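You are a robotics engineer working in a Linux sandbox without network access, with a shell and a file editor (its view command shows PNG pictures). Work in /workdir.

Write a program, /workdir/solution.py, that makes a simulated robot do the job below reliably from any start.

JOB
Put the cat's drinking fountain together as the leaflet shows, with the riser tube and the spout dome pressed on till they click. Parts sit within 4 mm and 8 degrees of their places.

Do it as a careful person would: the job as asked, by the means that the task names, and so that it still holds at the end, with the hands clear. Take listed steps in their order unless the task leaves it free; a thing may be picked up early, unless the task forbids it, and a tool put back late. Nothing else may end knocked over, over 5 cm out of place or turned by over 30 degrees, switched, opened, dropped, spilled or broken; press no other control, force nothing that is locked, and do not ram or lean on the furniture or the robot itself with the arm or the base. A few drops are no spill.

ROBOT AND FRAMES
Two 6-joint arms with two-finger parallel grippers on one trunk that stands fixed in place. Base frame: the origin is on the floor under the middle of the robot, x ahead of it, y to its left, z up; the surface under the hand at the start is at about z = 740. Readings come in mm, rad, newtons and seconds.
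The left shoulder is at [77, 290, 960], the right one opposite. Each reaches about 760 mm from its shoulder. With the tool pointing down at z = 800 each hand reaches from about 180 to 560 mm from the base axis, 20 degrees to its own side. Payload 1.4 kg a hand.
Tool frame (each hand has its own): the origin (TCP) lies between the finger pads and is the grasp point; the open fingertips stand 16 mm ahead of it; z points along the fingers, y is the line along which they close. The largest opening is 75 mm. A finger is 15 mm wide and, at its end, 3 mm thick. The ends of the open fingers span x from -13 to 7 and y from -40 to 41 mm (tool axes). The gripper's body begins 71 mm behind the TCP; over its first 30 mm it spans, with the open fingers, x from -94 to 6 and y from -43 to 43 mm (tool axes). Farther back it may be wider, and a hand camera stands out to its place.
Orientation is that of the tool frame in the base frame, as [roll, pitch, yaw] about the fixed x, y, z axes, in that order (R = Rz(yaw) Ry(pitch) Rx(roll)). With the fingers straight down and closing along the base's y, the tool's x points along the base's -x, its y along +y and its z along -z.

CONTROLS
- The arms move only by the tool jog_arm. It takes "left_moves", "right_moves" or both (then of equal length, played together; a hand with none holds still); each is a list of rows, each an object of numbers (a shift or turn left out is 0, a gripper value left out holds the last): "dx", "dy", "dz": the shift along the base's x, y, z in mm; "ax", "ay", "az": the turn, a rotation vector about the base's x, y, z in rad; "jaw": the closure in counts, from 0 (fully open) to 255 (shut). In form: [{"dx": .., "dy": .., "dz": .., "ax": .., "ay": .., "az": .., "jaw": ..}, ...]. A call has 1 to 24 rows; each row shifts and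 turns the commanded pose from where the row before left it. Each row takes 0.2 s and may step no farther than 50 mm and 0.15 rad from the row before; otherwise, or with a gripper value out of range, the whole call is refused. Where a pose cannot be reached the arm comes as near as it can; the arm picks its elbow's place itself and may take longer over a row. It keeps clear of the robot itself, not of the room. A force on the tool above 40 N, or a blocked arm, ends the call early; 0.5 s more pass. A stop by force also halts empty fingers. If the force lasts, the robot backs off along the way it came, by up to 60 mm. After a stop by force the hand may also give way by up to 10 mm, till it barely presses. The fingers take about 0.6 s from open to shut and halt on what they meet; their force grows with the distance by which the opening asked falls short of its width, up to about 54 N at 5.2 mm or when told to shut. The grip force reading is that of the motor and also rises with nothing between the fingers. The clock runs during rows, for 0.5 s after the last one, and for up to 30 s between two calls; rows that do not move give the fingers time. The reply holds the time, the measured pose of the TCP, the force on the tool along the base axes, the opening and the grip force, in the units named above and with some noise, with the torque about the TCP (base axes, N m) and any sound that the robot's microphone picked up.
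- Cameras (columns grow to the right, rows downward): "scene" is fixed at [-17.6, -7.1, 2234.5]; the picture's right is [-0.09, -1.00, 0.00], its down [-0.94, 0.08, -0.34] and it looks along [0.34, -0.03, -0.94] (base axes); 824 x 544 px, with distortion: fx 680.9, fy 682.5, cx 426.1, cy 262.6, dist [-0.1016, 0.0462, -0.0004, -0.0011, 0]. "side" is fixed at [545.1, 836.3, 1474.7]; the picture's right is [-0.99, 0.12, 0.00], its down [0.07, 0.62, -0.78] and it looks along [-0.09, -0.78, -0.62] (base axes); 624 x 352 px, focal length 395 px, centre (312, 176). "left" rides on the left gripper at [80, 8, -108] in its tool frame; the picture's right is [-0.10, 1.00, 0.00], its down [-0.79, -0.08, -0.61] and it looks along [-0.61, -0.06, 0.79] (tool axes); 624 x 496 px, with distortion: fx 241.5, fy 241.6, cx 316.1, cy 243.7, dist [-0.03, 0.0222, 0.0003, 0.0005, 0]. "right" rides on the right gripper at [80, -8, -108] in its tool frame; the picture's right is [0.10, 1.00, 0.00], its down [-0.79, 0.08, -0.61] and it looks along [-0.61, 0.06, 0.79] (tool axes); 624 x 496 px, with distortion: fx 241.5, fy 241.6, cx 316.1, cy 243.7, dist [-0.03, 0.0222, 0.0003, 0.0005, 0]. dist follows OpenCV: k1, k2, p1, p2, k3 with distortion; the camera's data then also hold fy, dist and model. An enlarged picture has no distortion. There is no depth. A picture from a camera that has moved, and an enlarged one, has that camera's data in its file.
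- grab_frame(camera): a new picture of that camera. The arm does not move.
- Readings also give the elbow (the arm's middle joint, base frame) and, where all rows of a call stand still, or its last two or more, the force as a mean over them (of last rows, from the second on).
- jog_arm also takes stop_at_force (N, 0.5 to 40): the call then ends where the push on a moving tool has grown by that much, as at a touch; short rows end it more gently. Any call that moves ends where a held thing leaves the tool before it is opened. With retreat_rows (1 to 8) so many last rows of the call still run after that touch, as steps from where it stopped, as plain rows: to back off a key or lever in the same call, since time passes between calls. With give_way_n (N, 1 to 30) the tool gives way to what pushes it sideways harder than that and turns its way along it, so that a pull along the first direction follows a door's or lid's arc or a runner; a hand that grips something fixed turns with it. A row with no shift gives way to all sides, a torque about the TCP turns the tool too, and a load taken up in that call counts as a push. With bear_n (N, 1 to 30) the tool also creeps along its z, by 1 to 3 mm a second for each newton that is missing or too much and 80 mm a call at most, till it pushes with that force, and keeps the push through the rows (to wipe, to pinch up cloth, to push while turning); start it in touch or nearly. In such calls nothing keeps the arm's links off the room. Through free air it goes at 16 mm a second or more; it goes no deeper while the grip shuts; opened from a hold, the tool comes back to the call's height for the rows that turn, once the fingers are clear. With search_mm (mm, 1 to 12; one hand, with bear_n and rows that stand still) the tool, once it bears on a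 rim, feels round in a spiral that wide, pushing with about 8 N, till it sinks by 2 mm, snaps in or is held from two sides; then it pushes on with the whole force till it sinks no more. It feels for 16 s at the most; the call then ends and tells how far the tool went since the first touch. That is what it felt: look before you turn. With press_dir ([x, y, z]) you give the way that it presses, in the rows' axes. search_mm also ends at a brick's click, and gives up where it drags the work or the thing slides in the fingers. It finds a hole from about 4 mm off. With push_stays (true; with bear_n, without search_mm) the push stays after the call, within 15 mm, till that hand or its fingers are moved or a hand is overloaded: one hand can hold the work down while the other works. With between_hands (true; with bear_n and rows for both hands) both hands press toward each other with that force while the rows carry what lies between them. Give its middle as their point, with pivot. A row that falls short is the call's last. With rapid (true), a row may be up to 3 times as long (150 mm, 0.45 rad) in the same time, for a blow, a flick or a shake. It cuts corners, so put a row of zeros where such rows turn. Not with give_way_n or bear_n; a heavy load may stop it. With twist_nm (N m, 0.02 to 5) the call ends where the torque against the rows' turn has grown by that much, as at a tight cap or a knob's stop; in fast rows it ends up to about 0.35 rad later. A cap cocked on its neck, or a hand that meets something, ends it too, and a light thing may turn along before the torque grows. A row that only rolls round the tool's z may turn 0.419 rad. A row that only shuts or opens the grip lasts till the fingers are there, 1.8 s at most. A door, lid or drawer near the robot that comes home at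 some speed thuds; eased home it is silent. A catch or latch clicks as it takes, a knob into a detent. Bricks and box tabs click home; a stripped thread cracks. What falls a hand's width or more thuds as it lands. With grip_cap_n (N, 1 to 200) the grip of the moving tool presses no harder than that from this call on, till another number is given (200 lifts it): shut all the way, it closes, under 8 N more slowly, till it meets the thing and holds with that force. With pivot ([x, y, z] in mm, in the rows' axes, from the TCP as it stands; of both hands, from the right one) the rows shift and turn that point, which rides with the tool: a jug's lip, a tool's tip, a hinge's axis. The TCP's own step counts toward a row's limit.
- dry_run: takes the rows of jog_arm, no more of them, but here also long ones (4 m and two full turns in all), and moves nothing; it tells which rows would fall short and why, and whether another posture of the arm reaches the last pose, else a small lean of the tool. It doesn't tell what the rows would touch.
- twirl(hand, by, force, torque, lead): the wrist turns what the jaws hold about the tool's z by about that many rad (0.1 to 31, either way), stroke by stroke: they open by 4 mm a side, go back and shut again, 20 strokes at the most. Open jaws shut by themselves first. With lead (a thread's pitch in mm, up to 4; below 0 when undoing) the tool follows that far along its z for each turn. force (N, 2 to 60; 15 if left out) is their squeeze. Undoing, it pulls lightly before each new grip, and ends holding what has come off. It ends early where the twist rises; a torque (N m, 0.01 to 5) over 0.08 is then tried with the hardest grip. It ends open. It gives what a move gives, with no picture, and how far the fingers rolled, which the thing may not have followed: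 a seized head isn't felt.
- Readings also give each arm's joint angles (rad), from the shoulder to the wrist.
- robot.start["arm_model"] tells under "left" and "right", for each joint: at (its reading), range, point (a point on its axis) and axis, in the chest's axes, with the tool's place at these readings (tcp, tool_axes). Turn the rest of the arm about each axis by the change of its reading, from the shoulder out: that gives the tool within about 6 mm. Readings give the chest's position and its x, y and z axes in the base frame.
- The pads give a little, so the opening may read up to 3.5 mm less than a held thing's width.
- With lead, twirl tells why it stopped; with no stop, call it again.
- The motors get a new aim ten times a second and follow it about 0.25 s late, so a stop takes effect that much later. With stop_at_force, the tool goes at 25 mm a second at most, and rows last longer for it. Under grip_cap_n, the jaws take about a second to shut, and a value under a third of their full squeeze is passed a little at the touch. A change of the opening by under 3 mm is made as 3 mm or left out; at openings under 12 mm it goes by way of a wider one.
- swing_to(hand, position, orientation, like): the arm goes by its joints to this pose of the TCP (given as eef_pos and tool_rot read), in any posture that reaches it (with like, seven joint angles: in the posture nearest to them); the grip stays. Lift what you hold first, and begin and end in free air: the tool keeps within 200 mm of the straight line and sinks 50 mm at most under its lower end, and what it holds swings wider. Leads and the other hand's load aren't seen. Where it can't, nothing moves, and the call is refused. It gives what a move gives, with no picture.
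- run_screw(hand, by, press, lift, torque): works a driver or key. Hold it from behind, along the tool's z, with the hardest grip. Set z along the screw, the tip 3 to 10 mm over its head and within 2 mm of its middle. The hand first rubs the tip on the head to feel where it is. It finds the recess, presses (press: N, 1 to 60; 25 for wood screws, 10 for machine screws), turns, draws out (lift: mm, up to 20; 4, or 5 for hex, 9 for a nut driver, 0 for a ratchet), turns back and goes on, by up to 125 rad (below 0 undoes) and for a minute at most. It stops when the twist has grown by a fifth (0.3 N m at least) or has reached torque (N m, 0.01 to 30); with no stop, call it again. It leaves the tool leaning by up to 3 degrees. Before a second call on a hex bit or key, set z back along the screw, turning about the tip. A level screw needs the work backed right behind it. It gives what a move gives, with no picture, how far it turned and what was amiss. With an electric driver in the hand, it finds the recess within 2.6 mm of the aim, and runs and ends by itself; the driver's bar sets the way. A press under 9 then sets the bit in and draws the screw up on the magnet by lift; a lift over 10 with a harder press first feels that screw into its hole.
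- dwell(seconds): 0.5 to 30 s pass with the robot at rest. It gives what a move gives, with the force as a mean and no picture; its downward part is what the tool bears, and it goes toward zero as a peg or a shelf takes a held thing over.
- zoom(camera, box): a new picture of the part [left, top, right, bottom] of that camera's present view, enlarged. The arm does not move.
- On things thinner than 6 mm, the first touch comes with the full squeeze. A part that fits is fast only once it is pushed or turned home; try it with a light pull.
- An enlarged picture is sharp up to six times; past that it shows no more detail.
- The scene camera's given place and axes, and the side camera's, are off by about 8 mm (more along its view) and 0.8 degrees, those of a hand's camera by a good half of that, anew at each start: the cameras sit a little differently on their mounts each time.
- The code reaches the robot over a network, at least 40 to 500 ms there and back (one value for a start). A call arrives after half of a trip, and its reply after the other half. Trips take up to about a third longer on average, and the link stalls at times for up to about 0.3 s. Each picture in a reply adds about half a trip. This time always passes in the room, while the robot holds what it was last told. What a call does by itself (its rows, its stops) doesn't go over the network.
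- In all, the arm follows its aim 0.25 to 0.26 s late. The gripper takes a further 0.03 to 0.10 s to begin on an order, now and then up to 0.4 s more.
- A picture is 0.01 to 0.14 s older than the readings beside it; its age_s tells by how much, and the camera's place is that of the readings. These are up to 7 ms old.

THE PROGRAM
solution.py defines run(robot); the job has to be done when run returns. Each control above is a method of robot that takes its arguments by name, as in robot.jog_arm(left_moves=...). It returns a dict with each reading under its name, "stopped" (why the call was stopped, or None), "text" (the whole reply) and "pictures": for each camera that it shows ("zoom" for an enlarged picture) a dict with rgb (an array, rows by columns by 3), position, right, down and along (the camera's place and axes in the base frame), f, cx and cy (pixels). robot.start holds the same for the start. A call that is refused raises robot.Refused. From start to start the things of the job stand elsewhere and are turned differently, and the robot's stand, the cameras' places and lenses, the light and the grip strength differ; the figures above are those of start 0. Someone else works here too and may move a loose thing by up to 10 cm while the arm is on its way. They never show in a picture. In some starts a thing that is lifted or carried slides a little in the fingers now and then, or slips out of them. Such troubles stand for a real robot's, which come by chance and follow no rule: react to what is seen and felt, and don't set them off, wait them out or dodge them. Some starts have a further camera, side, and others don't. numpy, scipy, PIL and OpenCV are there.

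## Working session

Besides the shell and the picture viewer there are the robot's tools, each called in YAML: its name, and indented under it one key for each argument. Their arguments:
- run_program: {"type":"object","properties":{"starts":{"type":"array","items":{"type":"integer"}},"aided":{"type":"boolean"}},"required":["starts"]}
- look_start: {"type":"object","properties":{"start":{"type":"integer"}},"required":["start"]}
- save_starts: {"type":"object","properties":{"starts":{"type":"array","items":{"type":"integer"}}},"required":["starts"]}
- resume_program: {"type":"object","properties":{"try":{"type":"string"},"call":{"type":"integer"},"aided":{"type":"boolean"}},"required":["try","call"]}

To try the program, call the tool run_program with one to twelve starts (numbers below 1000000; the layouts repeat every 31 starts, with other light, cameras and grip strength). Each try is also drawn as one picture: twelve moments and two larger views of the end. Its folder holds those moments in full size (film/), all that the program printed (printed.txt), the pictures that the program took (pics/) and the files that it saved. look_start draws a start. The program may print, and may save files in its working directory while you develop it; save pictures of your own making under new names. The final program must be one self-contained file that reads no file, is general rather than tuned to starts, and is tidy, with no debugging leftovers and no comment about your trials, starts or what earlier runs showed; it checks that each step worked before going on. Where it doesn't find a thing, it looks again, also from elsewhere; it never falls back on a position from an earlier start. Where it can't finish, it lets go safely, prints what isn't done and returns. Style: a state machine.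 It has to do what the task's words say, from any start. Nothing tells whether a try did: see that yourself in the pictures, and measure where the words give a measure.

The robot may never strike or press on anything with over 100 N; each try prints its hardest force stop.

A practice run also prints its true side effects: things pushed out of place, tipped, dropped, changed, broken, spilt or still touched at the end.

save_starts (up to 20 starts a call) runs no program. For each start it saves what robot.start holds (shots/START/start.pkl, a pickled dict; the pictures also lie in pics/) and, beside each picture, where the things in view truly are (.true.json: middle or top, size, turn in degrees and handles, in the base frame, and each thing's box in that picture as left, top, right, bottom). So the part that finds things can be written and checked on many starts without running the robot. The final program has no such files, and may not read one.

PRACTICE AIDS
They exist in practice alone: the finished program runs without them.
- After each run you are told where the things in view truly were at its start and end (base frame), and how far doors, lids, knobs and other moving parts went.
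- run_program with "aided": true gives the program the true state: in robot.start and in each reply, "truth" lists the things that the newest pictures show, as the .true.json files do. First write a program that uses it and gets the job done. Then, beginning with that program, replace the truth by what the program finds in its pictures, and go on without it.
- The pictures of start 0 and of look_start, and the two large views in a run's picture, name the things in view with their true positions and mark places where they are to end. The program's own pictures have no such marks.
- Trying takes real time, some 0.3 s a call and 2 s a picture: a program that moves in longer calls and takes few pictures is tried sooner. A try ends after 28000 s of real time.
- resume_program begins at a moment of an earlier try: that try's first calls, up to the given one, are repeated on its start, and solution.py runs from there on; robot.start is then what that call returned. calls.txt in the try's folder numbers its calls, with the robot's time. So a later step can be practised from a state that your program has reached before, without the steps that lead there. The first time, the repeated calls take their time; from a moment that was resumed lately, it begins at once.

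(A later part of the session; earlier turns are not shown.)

View /tmp/a.png

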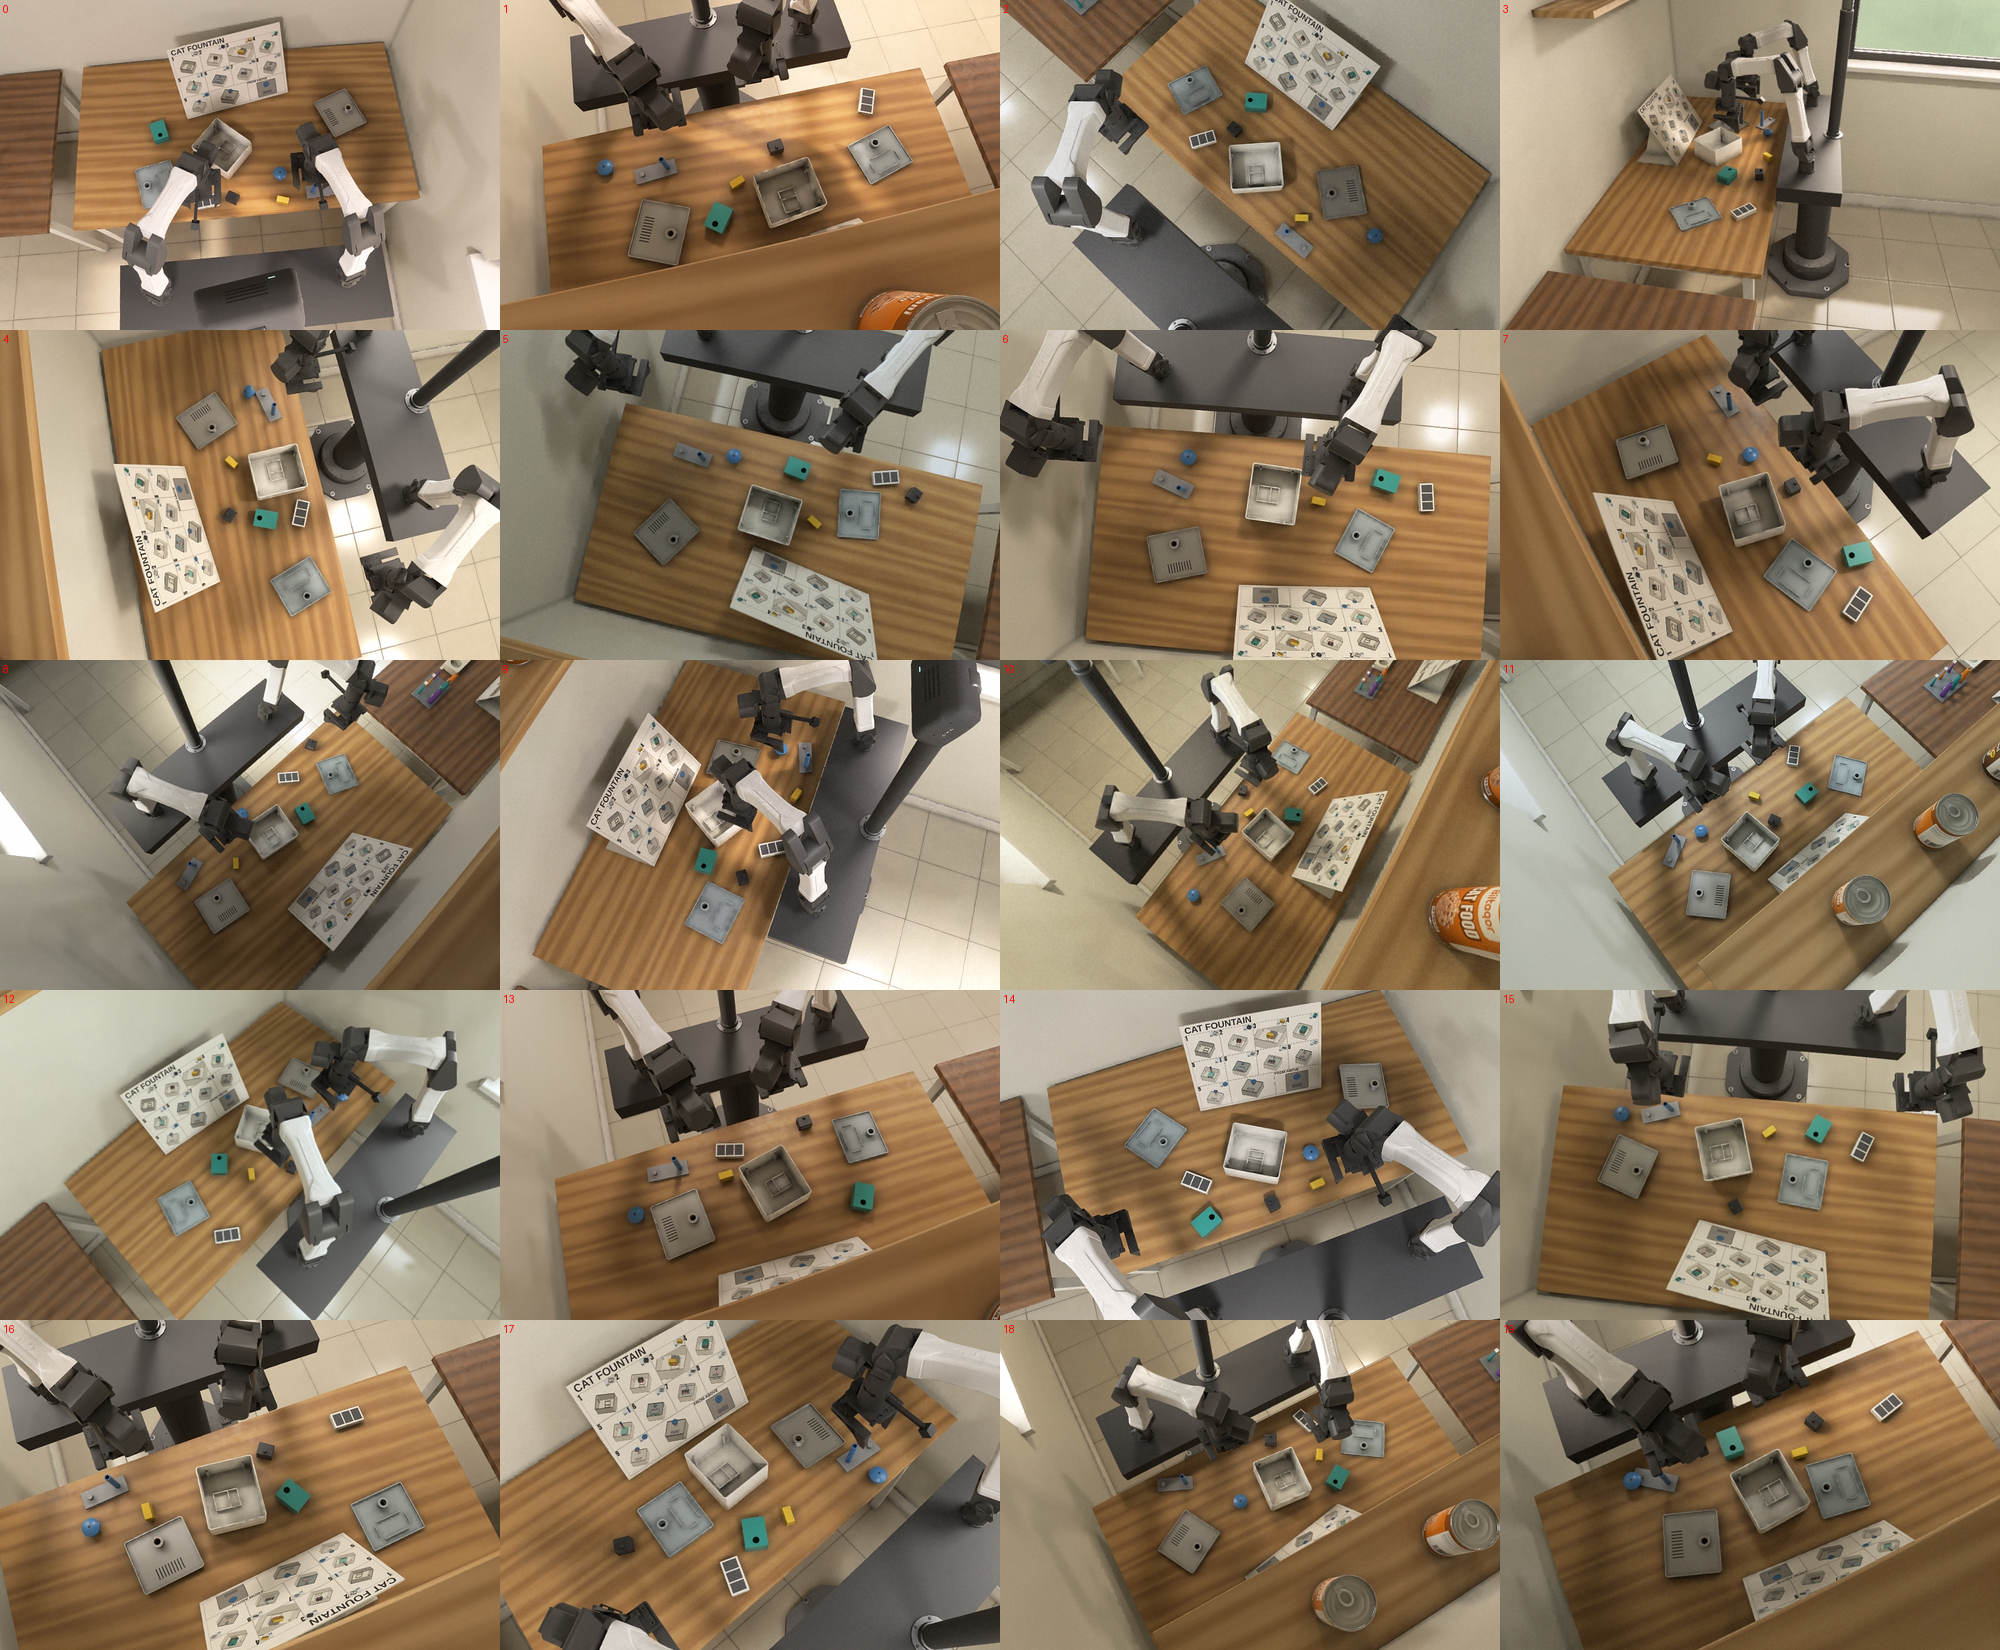

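```bash
cd /workdir; ls -la dev; wc -l dev/*.py; cat dev/p1_geom.py dev/p2_shape.py
```

```text
total 136
drwxr-xr-x 3 agent agent  4096 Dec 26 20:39 .
drwxr-xr-x 7 agent agent  4096 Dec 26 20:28 ..
drwxr-xr-x 2 agent agent  4096 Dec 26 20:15 __pycache__
-rw-r--r-- 1 agent agent  4280 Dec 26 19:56 bundle.py
-rw-r--r-- 1 agent agent  4028 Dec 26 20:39 bundle2.py
-rw-r--r-- 1 agent agent  1684 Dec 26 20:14 dbg.py
-rw-r--r-- 1 agent agent  2059 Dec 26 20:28 dbg2.py
-rw-r--r-- 1 agent agent  1914 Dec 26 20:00 drv.py
-rw-r--r-- 1 agent agent  1501 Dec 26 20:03 fing.py
-rw-r--r-- 1 agent agent  3180 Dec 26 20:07 fing2.py
-rw-r--r-- 1 agent agent   205 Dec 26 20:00 h.py
-rw-r--r-- 1 agent agent  1219 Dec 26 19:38 k0.py
-rw-r--r-- 1 agent agent  1499 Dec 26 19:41 kin.py
-rw-r--r-- 1 agent agent   762 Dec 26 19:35 lay.py
-rw-r--r-- 1 agent agent   736 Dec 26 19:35 mont.py
-rw-r--r-- 1 agent agent  1769 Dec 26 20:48 p1_geom.py
-rw-r--r-- 1 agent agent  6519 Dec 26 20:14 p2_shape.py
-rw-r--r-- 1 agent agent  4192 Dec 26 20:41 p3_parts.py
-rw-r--r-- 1 agent agent 10703 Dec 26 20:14 p4_fit.py
-rw-r--r-- 1 agent agent 10260 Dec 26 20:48 p5_arm.py
-rw-r--r-- 1 agent agent  8064 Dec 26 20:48 p6_world.py
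-rw-r--r-- 1 agent agent 14475 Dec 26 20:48 p7_plan.py
-rw-r--r-- 1 agent agent   771 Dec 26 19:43 plot.py
   61 dev/bundle.py
   61 dev/bundle2.py
   25 dev/dbg.py
   37 dev/dbg2.py
   35 dev/drv.py
   21 dev/fing.py
   44 dev/fing2.py
    3 dev/h.py
   18 dev/k0.py
   26 dev/kin.py
   11 dev/lay.py
   16 dev/mont.py
   75 dev/p1_geom.py
  140 dev/p2_shape.py
   83 dev/p3_parts.py
  221 dev/p4_fit.py
  209 dev/p5_arm.py
  168 dev/p6_world.py
  288 dev/p7_plan.py
   13 dev/plot.py
 1555 total
import collections
import itertools

import cv2
import numpy as np
from scipy.spatial import ConvexHull
from scipy.spatial.transform import Rotation

# ---------------------------------------------------------------- poses (4 x 4 matrices, mm)


def turn(axis, angle):
    """The pose that turns by angle (rad) about the axis 'x', 'y' or 'z'."""
    pose = np.eye(4)
    i, j = {'x': (1, 2), 'y': (2, 0), 'z': (0, 1)}[axis]
    pose[i, i] = pose[j, j] = np.cos(angle)
    pose[j, i] = np.sin(angle)
    pose[i, j] = -np.sin(angle)
    return pose


def shift(x=0.0, y=0.0, z=0.0):
    pose = np.eye(4)
    pose[:3, 3] = x, y, z
    return pose


def flat(x, y, z, yaw):
    return shift(x, y, z) @ turn('z', yaw)


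def inv(pose):
    out = np.eye(4)
    out[:3, :3] = pose[:3, :3].T
    out[:3, 3] = -pose[:3, :3].T @ pose[:3, 3]
    return out


def apply(pose, points):
    return np.asarray(points, float) @ pose[:3, :3].T + pose[:3, 3]


def nudge(pose, step):
    """Shifts a pose by step[:3] and turns it about its own origin by step[3:], in outer axes."""
    out = pose.copy()
    out[:3, :3] = cv2.Rodrigues(np.asarray(step[3:], float))[0] @ pose[:3, :3]
    out[:3, 3] += step[:3]
    return out


def between(start, end):
    """The step that nudges start to end."""
    spin = Rotation.from_matrix(end[:3, :3] @ start[:3, :3].T).as_rotvec()
    return np.r_[end[:3, 3] - start[:3, 3], spin]


def yaw_of(pose):
    return np.arctan2(pose[1, 0] - pose[0, 1], pose[0, 0] + pose[1, 1])


def lean_of(pose):
    return np.arccos(np.clip(pose[2, 2], -1, 1))


def wrap(angle, period=2 * np.pi):
    return (angle + period / 2) % period - period / 2


def norm(vectors, axis=-1):
    return np.linalg.norm(vectors, axis=axis)


rad = np.radians
deg = np.degrees

# ---------------------------------------------------------------- shapes


def loft(rings, at=(0, 0), arc=3, caps=(True, True)):
    """Triangles through rounded rectangles (half x, half y, corner radius, z), given from the
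    bottom round the outside to the top; caps says which ends are closed."""
    loops = []
    for half_x, half_y, radius, z in rings:
        loop = []
        for k, (sx, sy) in enumerate(((1, 1), (-1, 1), (-1, -1), (1, -1))):
            for a in (k + np.linspace(0, 1, arc)) * np.pi / 2:
                loop.append((at[0] + sx * (half_x - radius) + radius * np.cos(a),
                             at[1] + sy * (half_y - radius) + radius * np.sin(a), z))
        loops.append(np.array(loop))
    if caps[0]:
        loops.insert(0, np.tile([*at, rings[0][3]], (4 * arc, 1)))
    if caps[1]:
        loops.append(np.tile([*at, rings[-1][3]], (4 * arc, 1)))
    return skin(loops)


def skin(loops):
    faces = []
    for low, high in zip(loops, loops[1:]):
        low_next, high_next = np.roll(low, -1, 0), np.roll(high, -1, 0)
        faces += [np.stack([low, low_next, high_next], 1), np.stack([low, high_next, high], 1)]
    faces = np.concatenate(faces)
    return faces[norm(np.cross(faces[:, 1] - faces[:, 0], faces[:, 2] - faces[:, 0])) > 1e-6]


def ridge(half_x, half_y, low, high, at=(0, 0)):
    return loft([(half_x, half_y, 0, low), (half_x, half_y, 0, high)], at, 1, (False, True))


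def soft_block(half_x, half_y, high, radius):
    rings = []
    for a in rad([-90, -45, -0.01, 0.01, 45, 90]):
        inset = radius * (1 - np.cos(a))
        z = (high - radius if a > 0 else radius) + radius * np.sin(a)
        rings.append((half_x - inset, half_y - inset, radius - inset, z))
    return loft(rings)


def lathe(profile, at=(0, 0), caps=(False, False), arc=7):
    return loft([(r, r, r, z) for r, z in profile], at, arc, caps)


def ring_mark(radius, z, at=(0, 0)):
    """A dark disc on a top face."""
    a = np.linspace(0, 2 * np.pi, 24, endpoint=False)
    return np.c_[at[0] + radius * np.cos(a), at[1] + radius * np.sin(a), np.full(24, z)], -1


def box_mark(half_x, half_y, z, at=(0, 0)):
    """A dark rectangle on a top face."""
    signs = np.array([(1, 1), (-1, 1), (-1, -1), (1, -1)])
    return np.c_[signs * (half_x, half_y) + at, np.full(4, z)], -1


def wall_mark(x, half_x, y, low, high, shade):
    """A light (shade 1) or dark (-1) rectangle on a wall that faces -y."""
    return np.array([(x - half_x, y, low), (x + half_x, y, low),
                     (x + half_x, y, high), (x - half_x, y, high)], float), shade


class Shape:
    """A rigid body: its triangles, and points along every line that may show as an edge.
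    tint is the mix of red, green and blue in which it stands out from its background."""

    def __init__(self, solids, marks=(), tint=(0, 0, 1), step=3.0):
        self.faces = np.concatenate(solids)
        self.corners = np.unique(self.faces.reshape(-1, 3).round(2), axis=0)
        lines = []
        for solid in solids:
            normals = np.cross(solid[:, 1] - solid[:, 0], solid[:, 2] - solid[:, 0])
            normals /= norm(normals)[:, None]
            waiting = {}
            for face, normal in zip(solid.round(4) + 0.0, normals):
                for k in range(3):
                    a, b = face[k], face[k - 2]
                    other = waiting.pop((*b, *a), None)
                    if other is None:
                        waiting[(*a, *b)] = normal
                    elif other @ normal < 0.9995 and np.cross(normal, other) @ (b - a) > 0:
                        sharp = other @ normal < 0.77 and abs(normal[2] - other[2]) > 0.3
                        lines.append((a, b, normal, other, sharp * np.sign(normal[2] - other[2])))
        for mark, shade in marks:
            normal = np.cross(mark[1] - mark[0], mark[2] - mark[1])
            normal /= norm(normal)
            lines += [(a, b, normal, normal, shade) for a, b in zip(mark, np.roll(mark, -1, 0))]
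        rows = []
        for a, b, first, second, shade in lines:
            length = norm(b - a)
            count = max(1, int(round(length / step)))
            for k in range(count):
                rows.append(np.r_[a + (b - a) * (k + 0.5) / count, (b - a) / length, first, second,
                                  shade, length / count])
        rows = np.array(rows)
        self.points, self.along, self.first, self.second = np.split(rows[:, :12], 4, 1)
        self.shade, self.length = rows[:, 12], rows[:, 13]
        self.tint = np.tile(np.float32(tint), (len(rows), 1))

    @staticmethod
    def join(members):
        """One body made of several (shape, pose)."""
        whole = object.__new__(Shape)
        for key in ('faces', 'corners', 'points'):
            setattr(whole, key, np.concatenate([apply(pose, getattr(shape, key)) for shape, pose in members]))
        for key in ('along', 'first', 'second'):
            setattr(whole, key, np.concatenate([getattr(shape, key) @ pose[:3, :3].T for shape, pose in members]))
        for key in ('shade', 'length', 'tint'):
            setattr(whole, key, np.concatenate([getattr(shape, key) for shape, _ in members]))
        return whole

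    def edges_seen(self, eye):
        """Indices of the edge points that show from eye, which of them are outline, and on which
        side (1 left, -1 right) the body or its lighter face lies."""
        first = np.einsum('ij,ij->i', self.first, eye - self.points) > 0
        second = np.einsum('ij,ij->i', self.second, eye - self.points) > 0
        index = np.flatnonzero((first != second) | ((self.shade != 0) & first))
        index = index[~hidden(self.faces, eye, self.points[index], 0.25)]
        outline = first[index] != second[index]
        return index, outline, np.where(outline, np.where(first[index], 1, -1), self.shade[index])


def hidden(faces, eye, points, slack):
    """Which of the points lie more than slack behind one of the triangles, as seen from eye."""
    faces = faces - eye
    normals = np.cross(faces[:, 1] - faces[:, 0], faces[:, 2] - faces[:, 0])
    offsets = np.einsum('ij,ij->i', normals, faces[:, 0])
    front = offsets < 0
    faces, planes = faces[front], normals[front] / offsets[front, None]
    rays = points - eye
    rays = (rays * (1 - slack / norm(rays))[:, None]).astype(np.float32)
    hit = rays @ planes.T.astype(np.float32) > 1
    for k in range(3):
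        hit &= rays @ np.cross(faces[:, k], faces[:, k - 2]).T.astype(np.float32) <= 0
    return hit.any(1)
```

```bash
cd /workdir; cat dev/p3_parts.py dev/p4_fit.py
```

```text
# ---------------------------------------------------------------- the parts
# Each frame has its origin in the middle of the underside; +y points to the riser's side.

TABLE = 740.0
AXIS_Y = 36.0
GREY, DARK, BLUE = (0, 0, 1), (-0.7, -0.3, 0), (-0.7, 0, 0.7)


def tray(half_x, half_y, radius, low, high, wall, floor, closed=True):
    return loft([(half_x, half_y, radius, low), (half_x, half_y, radius, high),
                 (half_x - wall, half_y - wall, radius - wall, high),
                 (half_x - wall, half_y - wall, radius - wall, floor)], arc=5, caps=(closed, True))


def collar(radius, low, high):
    return lathe([(radius, low), (radius, high), (8.8, high), (8.8, low)], (0, AXIS_Y))


def make_shapes():
    wall = [(2.9, 0), (1.45, 0.39), (0.39, 1.45), (0, 2.9)]
    wall += [(1.5 - 1.5 * np.cos(a), 83.5 + 1.5 * np.sin(a)) for a in np.linspace(0, np.pi, 7)] + [(3, 3)]
    tank = [loft([(85 - inset, 75 - inset, 7.8 - inset, z) for inset, z in wall], arc=5)]
    tank += [ridge(1.4, 34.7, 3, 12.4, (s * 24.2, 14.75)) for s in (-1, 1)]
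    tank += [ridge(24, 1.4, 3, 12.4, (0, y)) for y in (-18.6, 7.8, 48.1)]
    tank += [ridge(4, 2.6, 3, 53.6, (s * 79, t * 50)) for s in (-1, 1) for t in (-1, 1)]
    deck = [tray(80.5, 70.5, 5, 0, 9, 3, 3), collar(14, 3, 24)]
    deck += [ridge(37.2, 1.3, 3, 8.3, (0, -28 + s * 25.2)) for s in (-1, 1)]
    deck += [ridge(1.3, 15.1, 3, 8.3, (s * 47.2, -28)) for s in (-1, 1)]
    dome = lathe([(12.3, 0), (12.3, 16), (25, 16.01), (25, 24.8), (16, 31.5), (6, 34)], caps=(True, True), arc=9)
    return {
        'tank': Shape(tank),
        'pump': Shape([soft_block(22, 18, 34, 1.7), lathe([(5, 34), (5, 43.6), (4, 46)], (0, 8), (False, True))],
                      [wall_mark(k * 5.05, 1.3, -18, 10, 27, 1) for k in range(-3, 4)], DARK, 2.0),
        'foam': Shape([soft_block(22, 11, 30, 1.5)], (), (0.3, 0.6, -0.7), 2.0),
        'cover': Shape([loft([(29, 38, 1.2, 0), (29, 38, 1.2, 40)])], [ring_mark(8.75, 40, (0, 21.25))],
                       (-0.7, 0.7, 0.2), 2.0),
        'riser': Shape([lathe([(5.3, 0), (8, 0), (8, 85), (5.3, 85), (5.3, 0.01)])], (), BLUE, 2.0),
        'deck': Shape(deck),
        'filter': Shape([soft_block(45, 23, 18, 1.0)],
                        [box_mark(12.5, 17.9, 18.5, (k * 28, 0)) for k in (-1, 0, 1)], GREY, 2.0),
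        'plate': Shape([tray(85, 75, 8, 6, 16, 3, 9, False), collar(16, 9, 27)],
                       [box_mark(1.5, 15, 9.2, (k * 8.75, -40)) for k in range(-4, 5)]),
        'dome': Shape([dome], [ring_mark(3.5, 34)], BLUE, 2.0),
        'stand': Shape([soft_block(65, 25, 8, 1.2), lathe([(7.6, 8), (7.6, 18)], (40, 0), (False, True))],
                       (), (-0.3, 0, 0.7)),
    }


SHAPES = make_shapes()

# The leaflet's steps, each with its part's place in the tank's frame.
PLACES = {'pump': shift(0, 28, 3), 'foam': shift(0, -5.5, 3), 'cover': shift(0, 14.75, 3),
          'riser': shift(0, AXIS_Y, 37), 'deck': shift(0, 0, 52.5), 'filter': shift(0, -28, 55.5),
          'plate': shift(0, 0, 79), 'dome': shift(0, AXIS_Y, 108)}

# ---------------------------------------------------------------- the hand
# Cross-sections of a finger in the tool's frame: z, x from, x to, y from, y to.
FINGER = np.array([(-62, -92, 7.7, 2.5, 24), (-54, -80, 7.7, 2.2, 22.6), (-40, -56, 7, 1.4, 17.8),
                   (-20, -37.2, 7.4, 1.1, 8.3), (0, -19.3, 5.2, 0, 5.4), (10, -11.2, 6, 0, 3.3),
                   (16, -5.6, 5, 0, 2.6)])
TIP = 16.0
WIDEST = 75.0


def finger_solids(opening, fat=0.0):
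    solids = []
    for side in (1, -1):
        loops = []
        for z, x0, x1, y0, y1 in FINGER:
            x0, x1, y0, y1 = x0 - fat, x1 + fat, y0 + opening / 2 - fat, y1 + opening / 2 + fat
            loop = np.array([(x1, y0, z), (x1, y1, z), (x0, y1 - 0.1 * (y1 - y0), z), (x0, y0, z)])
            loops.append(((loop + (0, 0, fat)) * (1, side, 1))[::side])
        solids.append(skin([np.tile(loops[0].mean(0), (4, 1)), *loops, np.tile(loops[-1].mean(0), (4, 1))]))
    return solids


HAND_BODY = loft([(53, 70, 0, -100), (53, 70, 0, -57)], (-43, 0), 1)


def hand_faces(opening):
    return np.concatenate([*finger_solids(opening, 0.9), HAND_BODY])


# ---------------------------------------------------------------- fitting shapes to pictures


class View:
    """A picture without distortion, and the pose of its camera."""

    def __init__(self, picture, pose=None):
        self.rgb = np.ascontiguousarray(picture['rgb'])
        self.focal = float(picture['f'])
        self.centre = np.array([picture['cx'], picture['cy']], float) - 0.5
        self.size = np.array(self.rgb.shape[1::-1])
        if picture.get('dist') is not None:
            lens = np.array([[self.focal, 0, self.centre[0]],
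                             [0, picture.get('fy', self.focal), self.centre[1]], [0, 0, 1]])
            ideal = lens.copy()
            ideal[1, 1] = self.focal
            self.rgb = cv2.undistort(self.rgb, lens, np.array(picture['dist'], float), None, ideal)
        self.pose = camera_pose(picture) if pose is None else pose
        self.levels = [cv2.GaussianBlur(self.rgb.astype(np.float32), (0, 0), 0.6)]
        self.maps = {}

    @property
    def eye(self):
        return self.pose[:3, 3]

    def level(self, k):
        while len(self.levels) <= k:
            self.levels.append(cv2.pyrDown(self.levels[-1]))
        return self.levels[k]

    def project(self, points):
        seen = apply(inv(self.pose), points)
        return seen[..., :2] / np.maximum(seen[..., 2:], 1.0) * self.focal + self.centre

    def on_level(self, pixels, z):
        """Where the rays through these pixels meet the level plane at height z."""
        pixels = np.asarray(pixels, float)
        rays = np.concatenate([(pixels - self.centre) / self.focal, np.ones_like(pixels[..., :1])], -1)
        rays = rays @ self.pose[:3, :3].T
        return self.eye + rays * (z - self.eye[2]) / np.minimum(rays[..., 2:], -1e-3)

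    def contains(self, pixels, margin=3):
        return ((pixels > margin) & (pixels < self.size - 1 - margin)).all(-1)

    def sample(self, pixels, level=0):
        pixels = (pixels / 2 ** level).astype(np.float32)
        return cv2.remap(self.level(level), pixels[..., 0], pixels[..., 1], cv2.INTER_LINEAR,
                         borderMode=cv2.BORDER_REPLICATE)


def camera_pose(picture):
    pose = shift(*picture['position'])
    axes = np.array([picture['right'], picture['down'], picture['along']], float).T
    pose[:3, :3] = Rotation.from_matrix(axes).as_matrix()
    return pose


class Edges:
    """The edge points of a shape that show in a view, with the triangles of screen in the way."""

    def __init__(self, view, shape, pose, screen=None, most=700):
        index, outline, side = shape.edges_seen(apply(inv(pose), view.eye))
        world = apply(pose, shape.points[index])
        keep = view.contains(view.project(world))
        if screen is not None:
            keep[keep] = ~hidden(screen, view.eye, world[keep], 0.6)
        self.share = shape.length[index[keep]].sum() / max(shape.length[index].sum(), 1e-6)
        keep = np.flatnonzero(keep)
        if len(keep) > most:
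            keep = keep[np.linspace(0, len(keep) - 1, most).astype(int)]
        self.view, self.index, self.outline = view, index[keep], outline[keep]
        self.points = shape.points[self.index]
        self.along = shape.along[self.index] * -side[keep, None]
        self.tint = np.where(self.outline[:, None], shape.tint[self.index], np.float32(1 / 3))
        self.weight = np.minimum(shape.length[self.index] / 2.5, 1)

    def place(self, pose):
        """Pixels of the points, and the unit normals of their edges, toward the lighter side."""
        pixels = self.view.project(apply(pose, self.points))
        ahead = self.view.project(apply(pose, self.points + 0.1 * self.along)) - pixels
        ahead /= np.maximum(norm(ahead), 1e-9)[:, None]
        return pixels, np.c_[-ahead[:, 1], ahead[:, 0]]

    def contrast(self, pixels, normals, level, reach):
        """The colour step across each edge, at offsets of -reach to reach pixels of that level."""
        across = np.arange(-reach - 1, reach + 2)[None, :, None] * normals[:, None] * 2 ** level
        along = np.c_[normals[:, 1], -normals[:, 0]][:, None] * 1.5 * 2 ** level
        line = sum(self.view.sample(pixels[:, None] + across + k * along, level) for k in (-1, 0, 1))
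        change = line[:, 2:] - line[:, :-2]
        expected = np.einsum('ijk,ik->ij', change, self.tint)
        return np.maximum(expected, 0.2 * norm(change)) / (line.mean((1, 2))[:, None] + 90)

    def slopes(self, pose, normals):
        """How far each edge moves along its normal (pixels) with a nudge of the pose."""
        world = apply(pose, self.points)
        seen = apply(inv(self.view.pose), world)
        grad = np.c_[normals, -np.einsum('ij,ij->i', normals, seen[:, :2]) / seen[:, 2]]
        grad = (grad * (self.view.focal / seen[:, 2:])) @ self.view.pose[:3, :3].T
        return np.c_[grad, np.cross(world - pose[:3, 3], grad)]

    def nearest(self, pose, level, width):
        """For each point: its edge's normal, the offset (pixels) to the picture's edges nearby,
        and how much that offset can be trusted."""
        pixels, normals = self.place(pose)
        reach = int(np.ceil(2.5 * width)) + 1
        step = self.contrast(pixels, normals, level, reach)
        before, here, after = step[:, :-2], step[:, 1:-1], step[:, 2:]
        peak = (here >= before) & (here > after)
        offset = np.arange(1 - reach, reach) + 0.5 * (before - after) / np.minimum(before + after - 2 * here, -1e-6)
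        pull = peak * salience(here) * np.exp(-0.5 * (np.clip(offset, -99, 99) / width) ** 2)
        total = pull.sum(1)
        mean = (pull * offset * peak).sum(1) / np.maximum(total, 1e-9)
        return normals, mean * 2 ** level, total / (total + 0.25) * self.weight

    def match(self, pose, level=0):
        """The share of the edges that the picture shows right where they should be."""
        if len(self.index) < 8:
            return 0.0
        step = self.contrast(*self.place(pose), level, 4)
        near = step[:, 3:6].max(1)
        crest = near >= np.maximum(step[:, 2], step[:, 6])
        return float(np.average(salience(near) * crest, weights=self.weight))


def salience(step):
    return step ** 2 / (step ** 2 + 0.1 ** 2)


class Fit:
    """A fitted pose, how well it matches, how much of the shape showed, and its information matrix."""

    def __init__(self, pose, match=0.0, share=0.0, info=np.zeros((6, 6))):
        self.pose, self.match, self.share, self.info = pose, match, share, info


def spread(mm, degrees):
    """A covariance of a pose from standard deviations, one or three for shift and for turn."""
    return np.diag(np.r_[np.broadcast_to(mm, 3), np.broadcast_to(rad(degrees), 3)] ** 2)


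def refine(view, shape, pose, cov, screen=None, prior=None, coarse=2):
    """Moves pose until the shape's edges lie on the picture's, held to the prior by cov."""
    prior = pose if prior is None else prior
    stiff = np.linalg.inv(cov)
    seen_from = None
    for level, width in [(k, 1.6) for k in range(coarse, -1, -1)] + [(0, 0.9)]:
        eye = apply(inv(pose), view.eye)
        if seen_from is None or norm(eye - seen_from) > 0.01 * norm(eye):
            edges, seen_from = Edges(view, shape, pose, screen, 600), eye
        if len(edges.index) < 8:
            return Fit(pose)
        for _ in range(6):
            normals, offset, trust = edges.nearest(pose, level, width)
            slopes = edges.slopes(pose, normals)
            trust = trust / (2.0 * width * 2 ** level) ** 2
            info = slopes.T @ (slopes * trust[:, None])
            step = np.linalg.solve(info + stiff, slopes.T @ (trust * offset) - stiff @ between(prior, pose))
            pose = nudge(pose, 1.3 * step)
            if np.abs(slopes @ step).max() < 0.1 * 2 ** level:
                break
    return Fit(pose, edges.match(pose), edges.share, info)


def slide(view, shape, pose, reach, screen=None, count=1):
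    """The best poses (score, pose) found by sliding the shape across the picture by up to reach mm."""
    edges = Edges(view, shape, pose, screen, 250)
    if len(edges.index) < 8:
        return []
    scale = view.focal / apply(inv(view.pose) @ pose, edges.points.mean(0))[2]
    pixels, normals = edges.place(pose)
    size = np.ptp(pixels, axis=0).max()
    level = int(np.clip(np.ceil(np.log2(max(min(reach * scale / 25, size / 40), size / 150))), 0, 4))
    span = int(np.clip(reach * scale / 2 ** level, 2, MAP_BORDER - 2))
    bins = np.round(np.arctan2(normals[:, 1], normals[:, 0]) / np.pi * 8).astype(int) % 16
    cells = np.round(pixels / 2 ** level).astype(int) + MAP_BORDER
    score = np.zeros((2 * span + 1, 2 * span + 1), np.float32)
    for (u, v), k, tint, weight in zip(cells, bins, edges.tint.tolist(), edges.weight):
        score += weight * edge_maps(view, level, tuple(tint))[k, v - span:v + span + 1, u - span:u + span + 1]
    score /= edges.weight.sum()
    crests = np.argwhere(score >= cv2.dilate(score, np.ones((5, 5))))
    crests = crests[np.argsort(-score[tuple(crests.T)])[:count]]
    moves = (crests[:, ::-1] - span) * 2 ** level / scale @ view.pose[:3, :2].T
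    return [(float(score[v, u]), shift(*move) @ pose) for (v, u), move in zip(crests, moves)]


def locate(view, shape, prior, cov, screen=None):
    """The best fit of a shape that is expected at prior, give or take cov."""
    stiff = np.linalg.inv(cov)
    reach = 3 * np.sqrt(np.linalg.eigvalsh(cov[:3, :3])[-1])
    fits = [refine(view, shape, prior, cov, screen, prior, coarse) for coarse in (1, 2)]
    if reach > 4:
        found = slide(view, shape, prior, reach, screen, 3)
        fits += [refine(view, shape, pose, cov, screen, prior) for score, pose in found
                 if score > 0.75 * found[0][0]]

    def merit(fit):
        off = between(prior, fit.pose)
        return fit.match - 0.002 * (off @ stiff @ off)

    return max(fits, key=merit)


MAP_BORDER = 80


def edge_maps(view, level, tint):
    """For sixteen directions, how clearly the picture rises in that tint at or beside each pixel."""
    if (level, tint) not in view.maps:
        image = view.level(level)
        mixed = image @ np.float32(tint)
        gx, gy = cv2.Sobel(mixed, -1, 1, 0, scale=0.25), cv2.Sobel(mixed, -1, 0, 1, scale=0.25)
        steep = np.hypot(gx, gy) + 1e-6
        clear = salience(0.7 * steep / (cv2.blur(image.mean(2), (5, 5)) + 30))
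        maps = []
        for a in np.arange(16) * np.pi / 8:
            lined = np.maximum((np.float32(np.cos(a)) * gx + np.float32(np.sin(a)) * gy) / steep, 0) ** 8
            maps.append(np.pad(cv2.GaussianBlur(clear * lined, (0, 0), 0.7), MAP_BORDER))
        view.maps[level, tint] = np.array(maps)
    return view.maps[level, tint]
```

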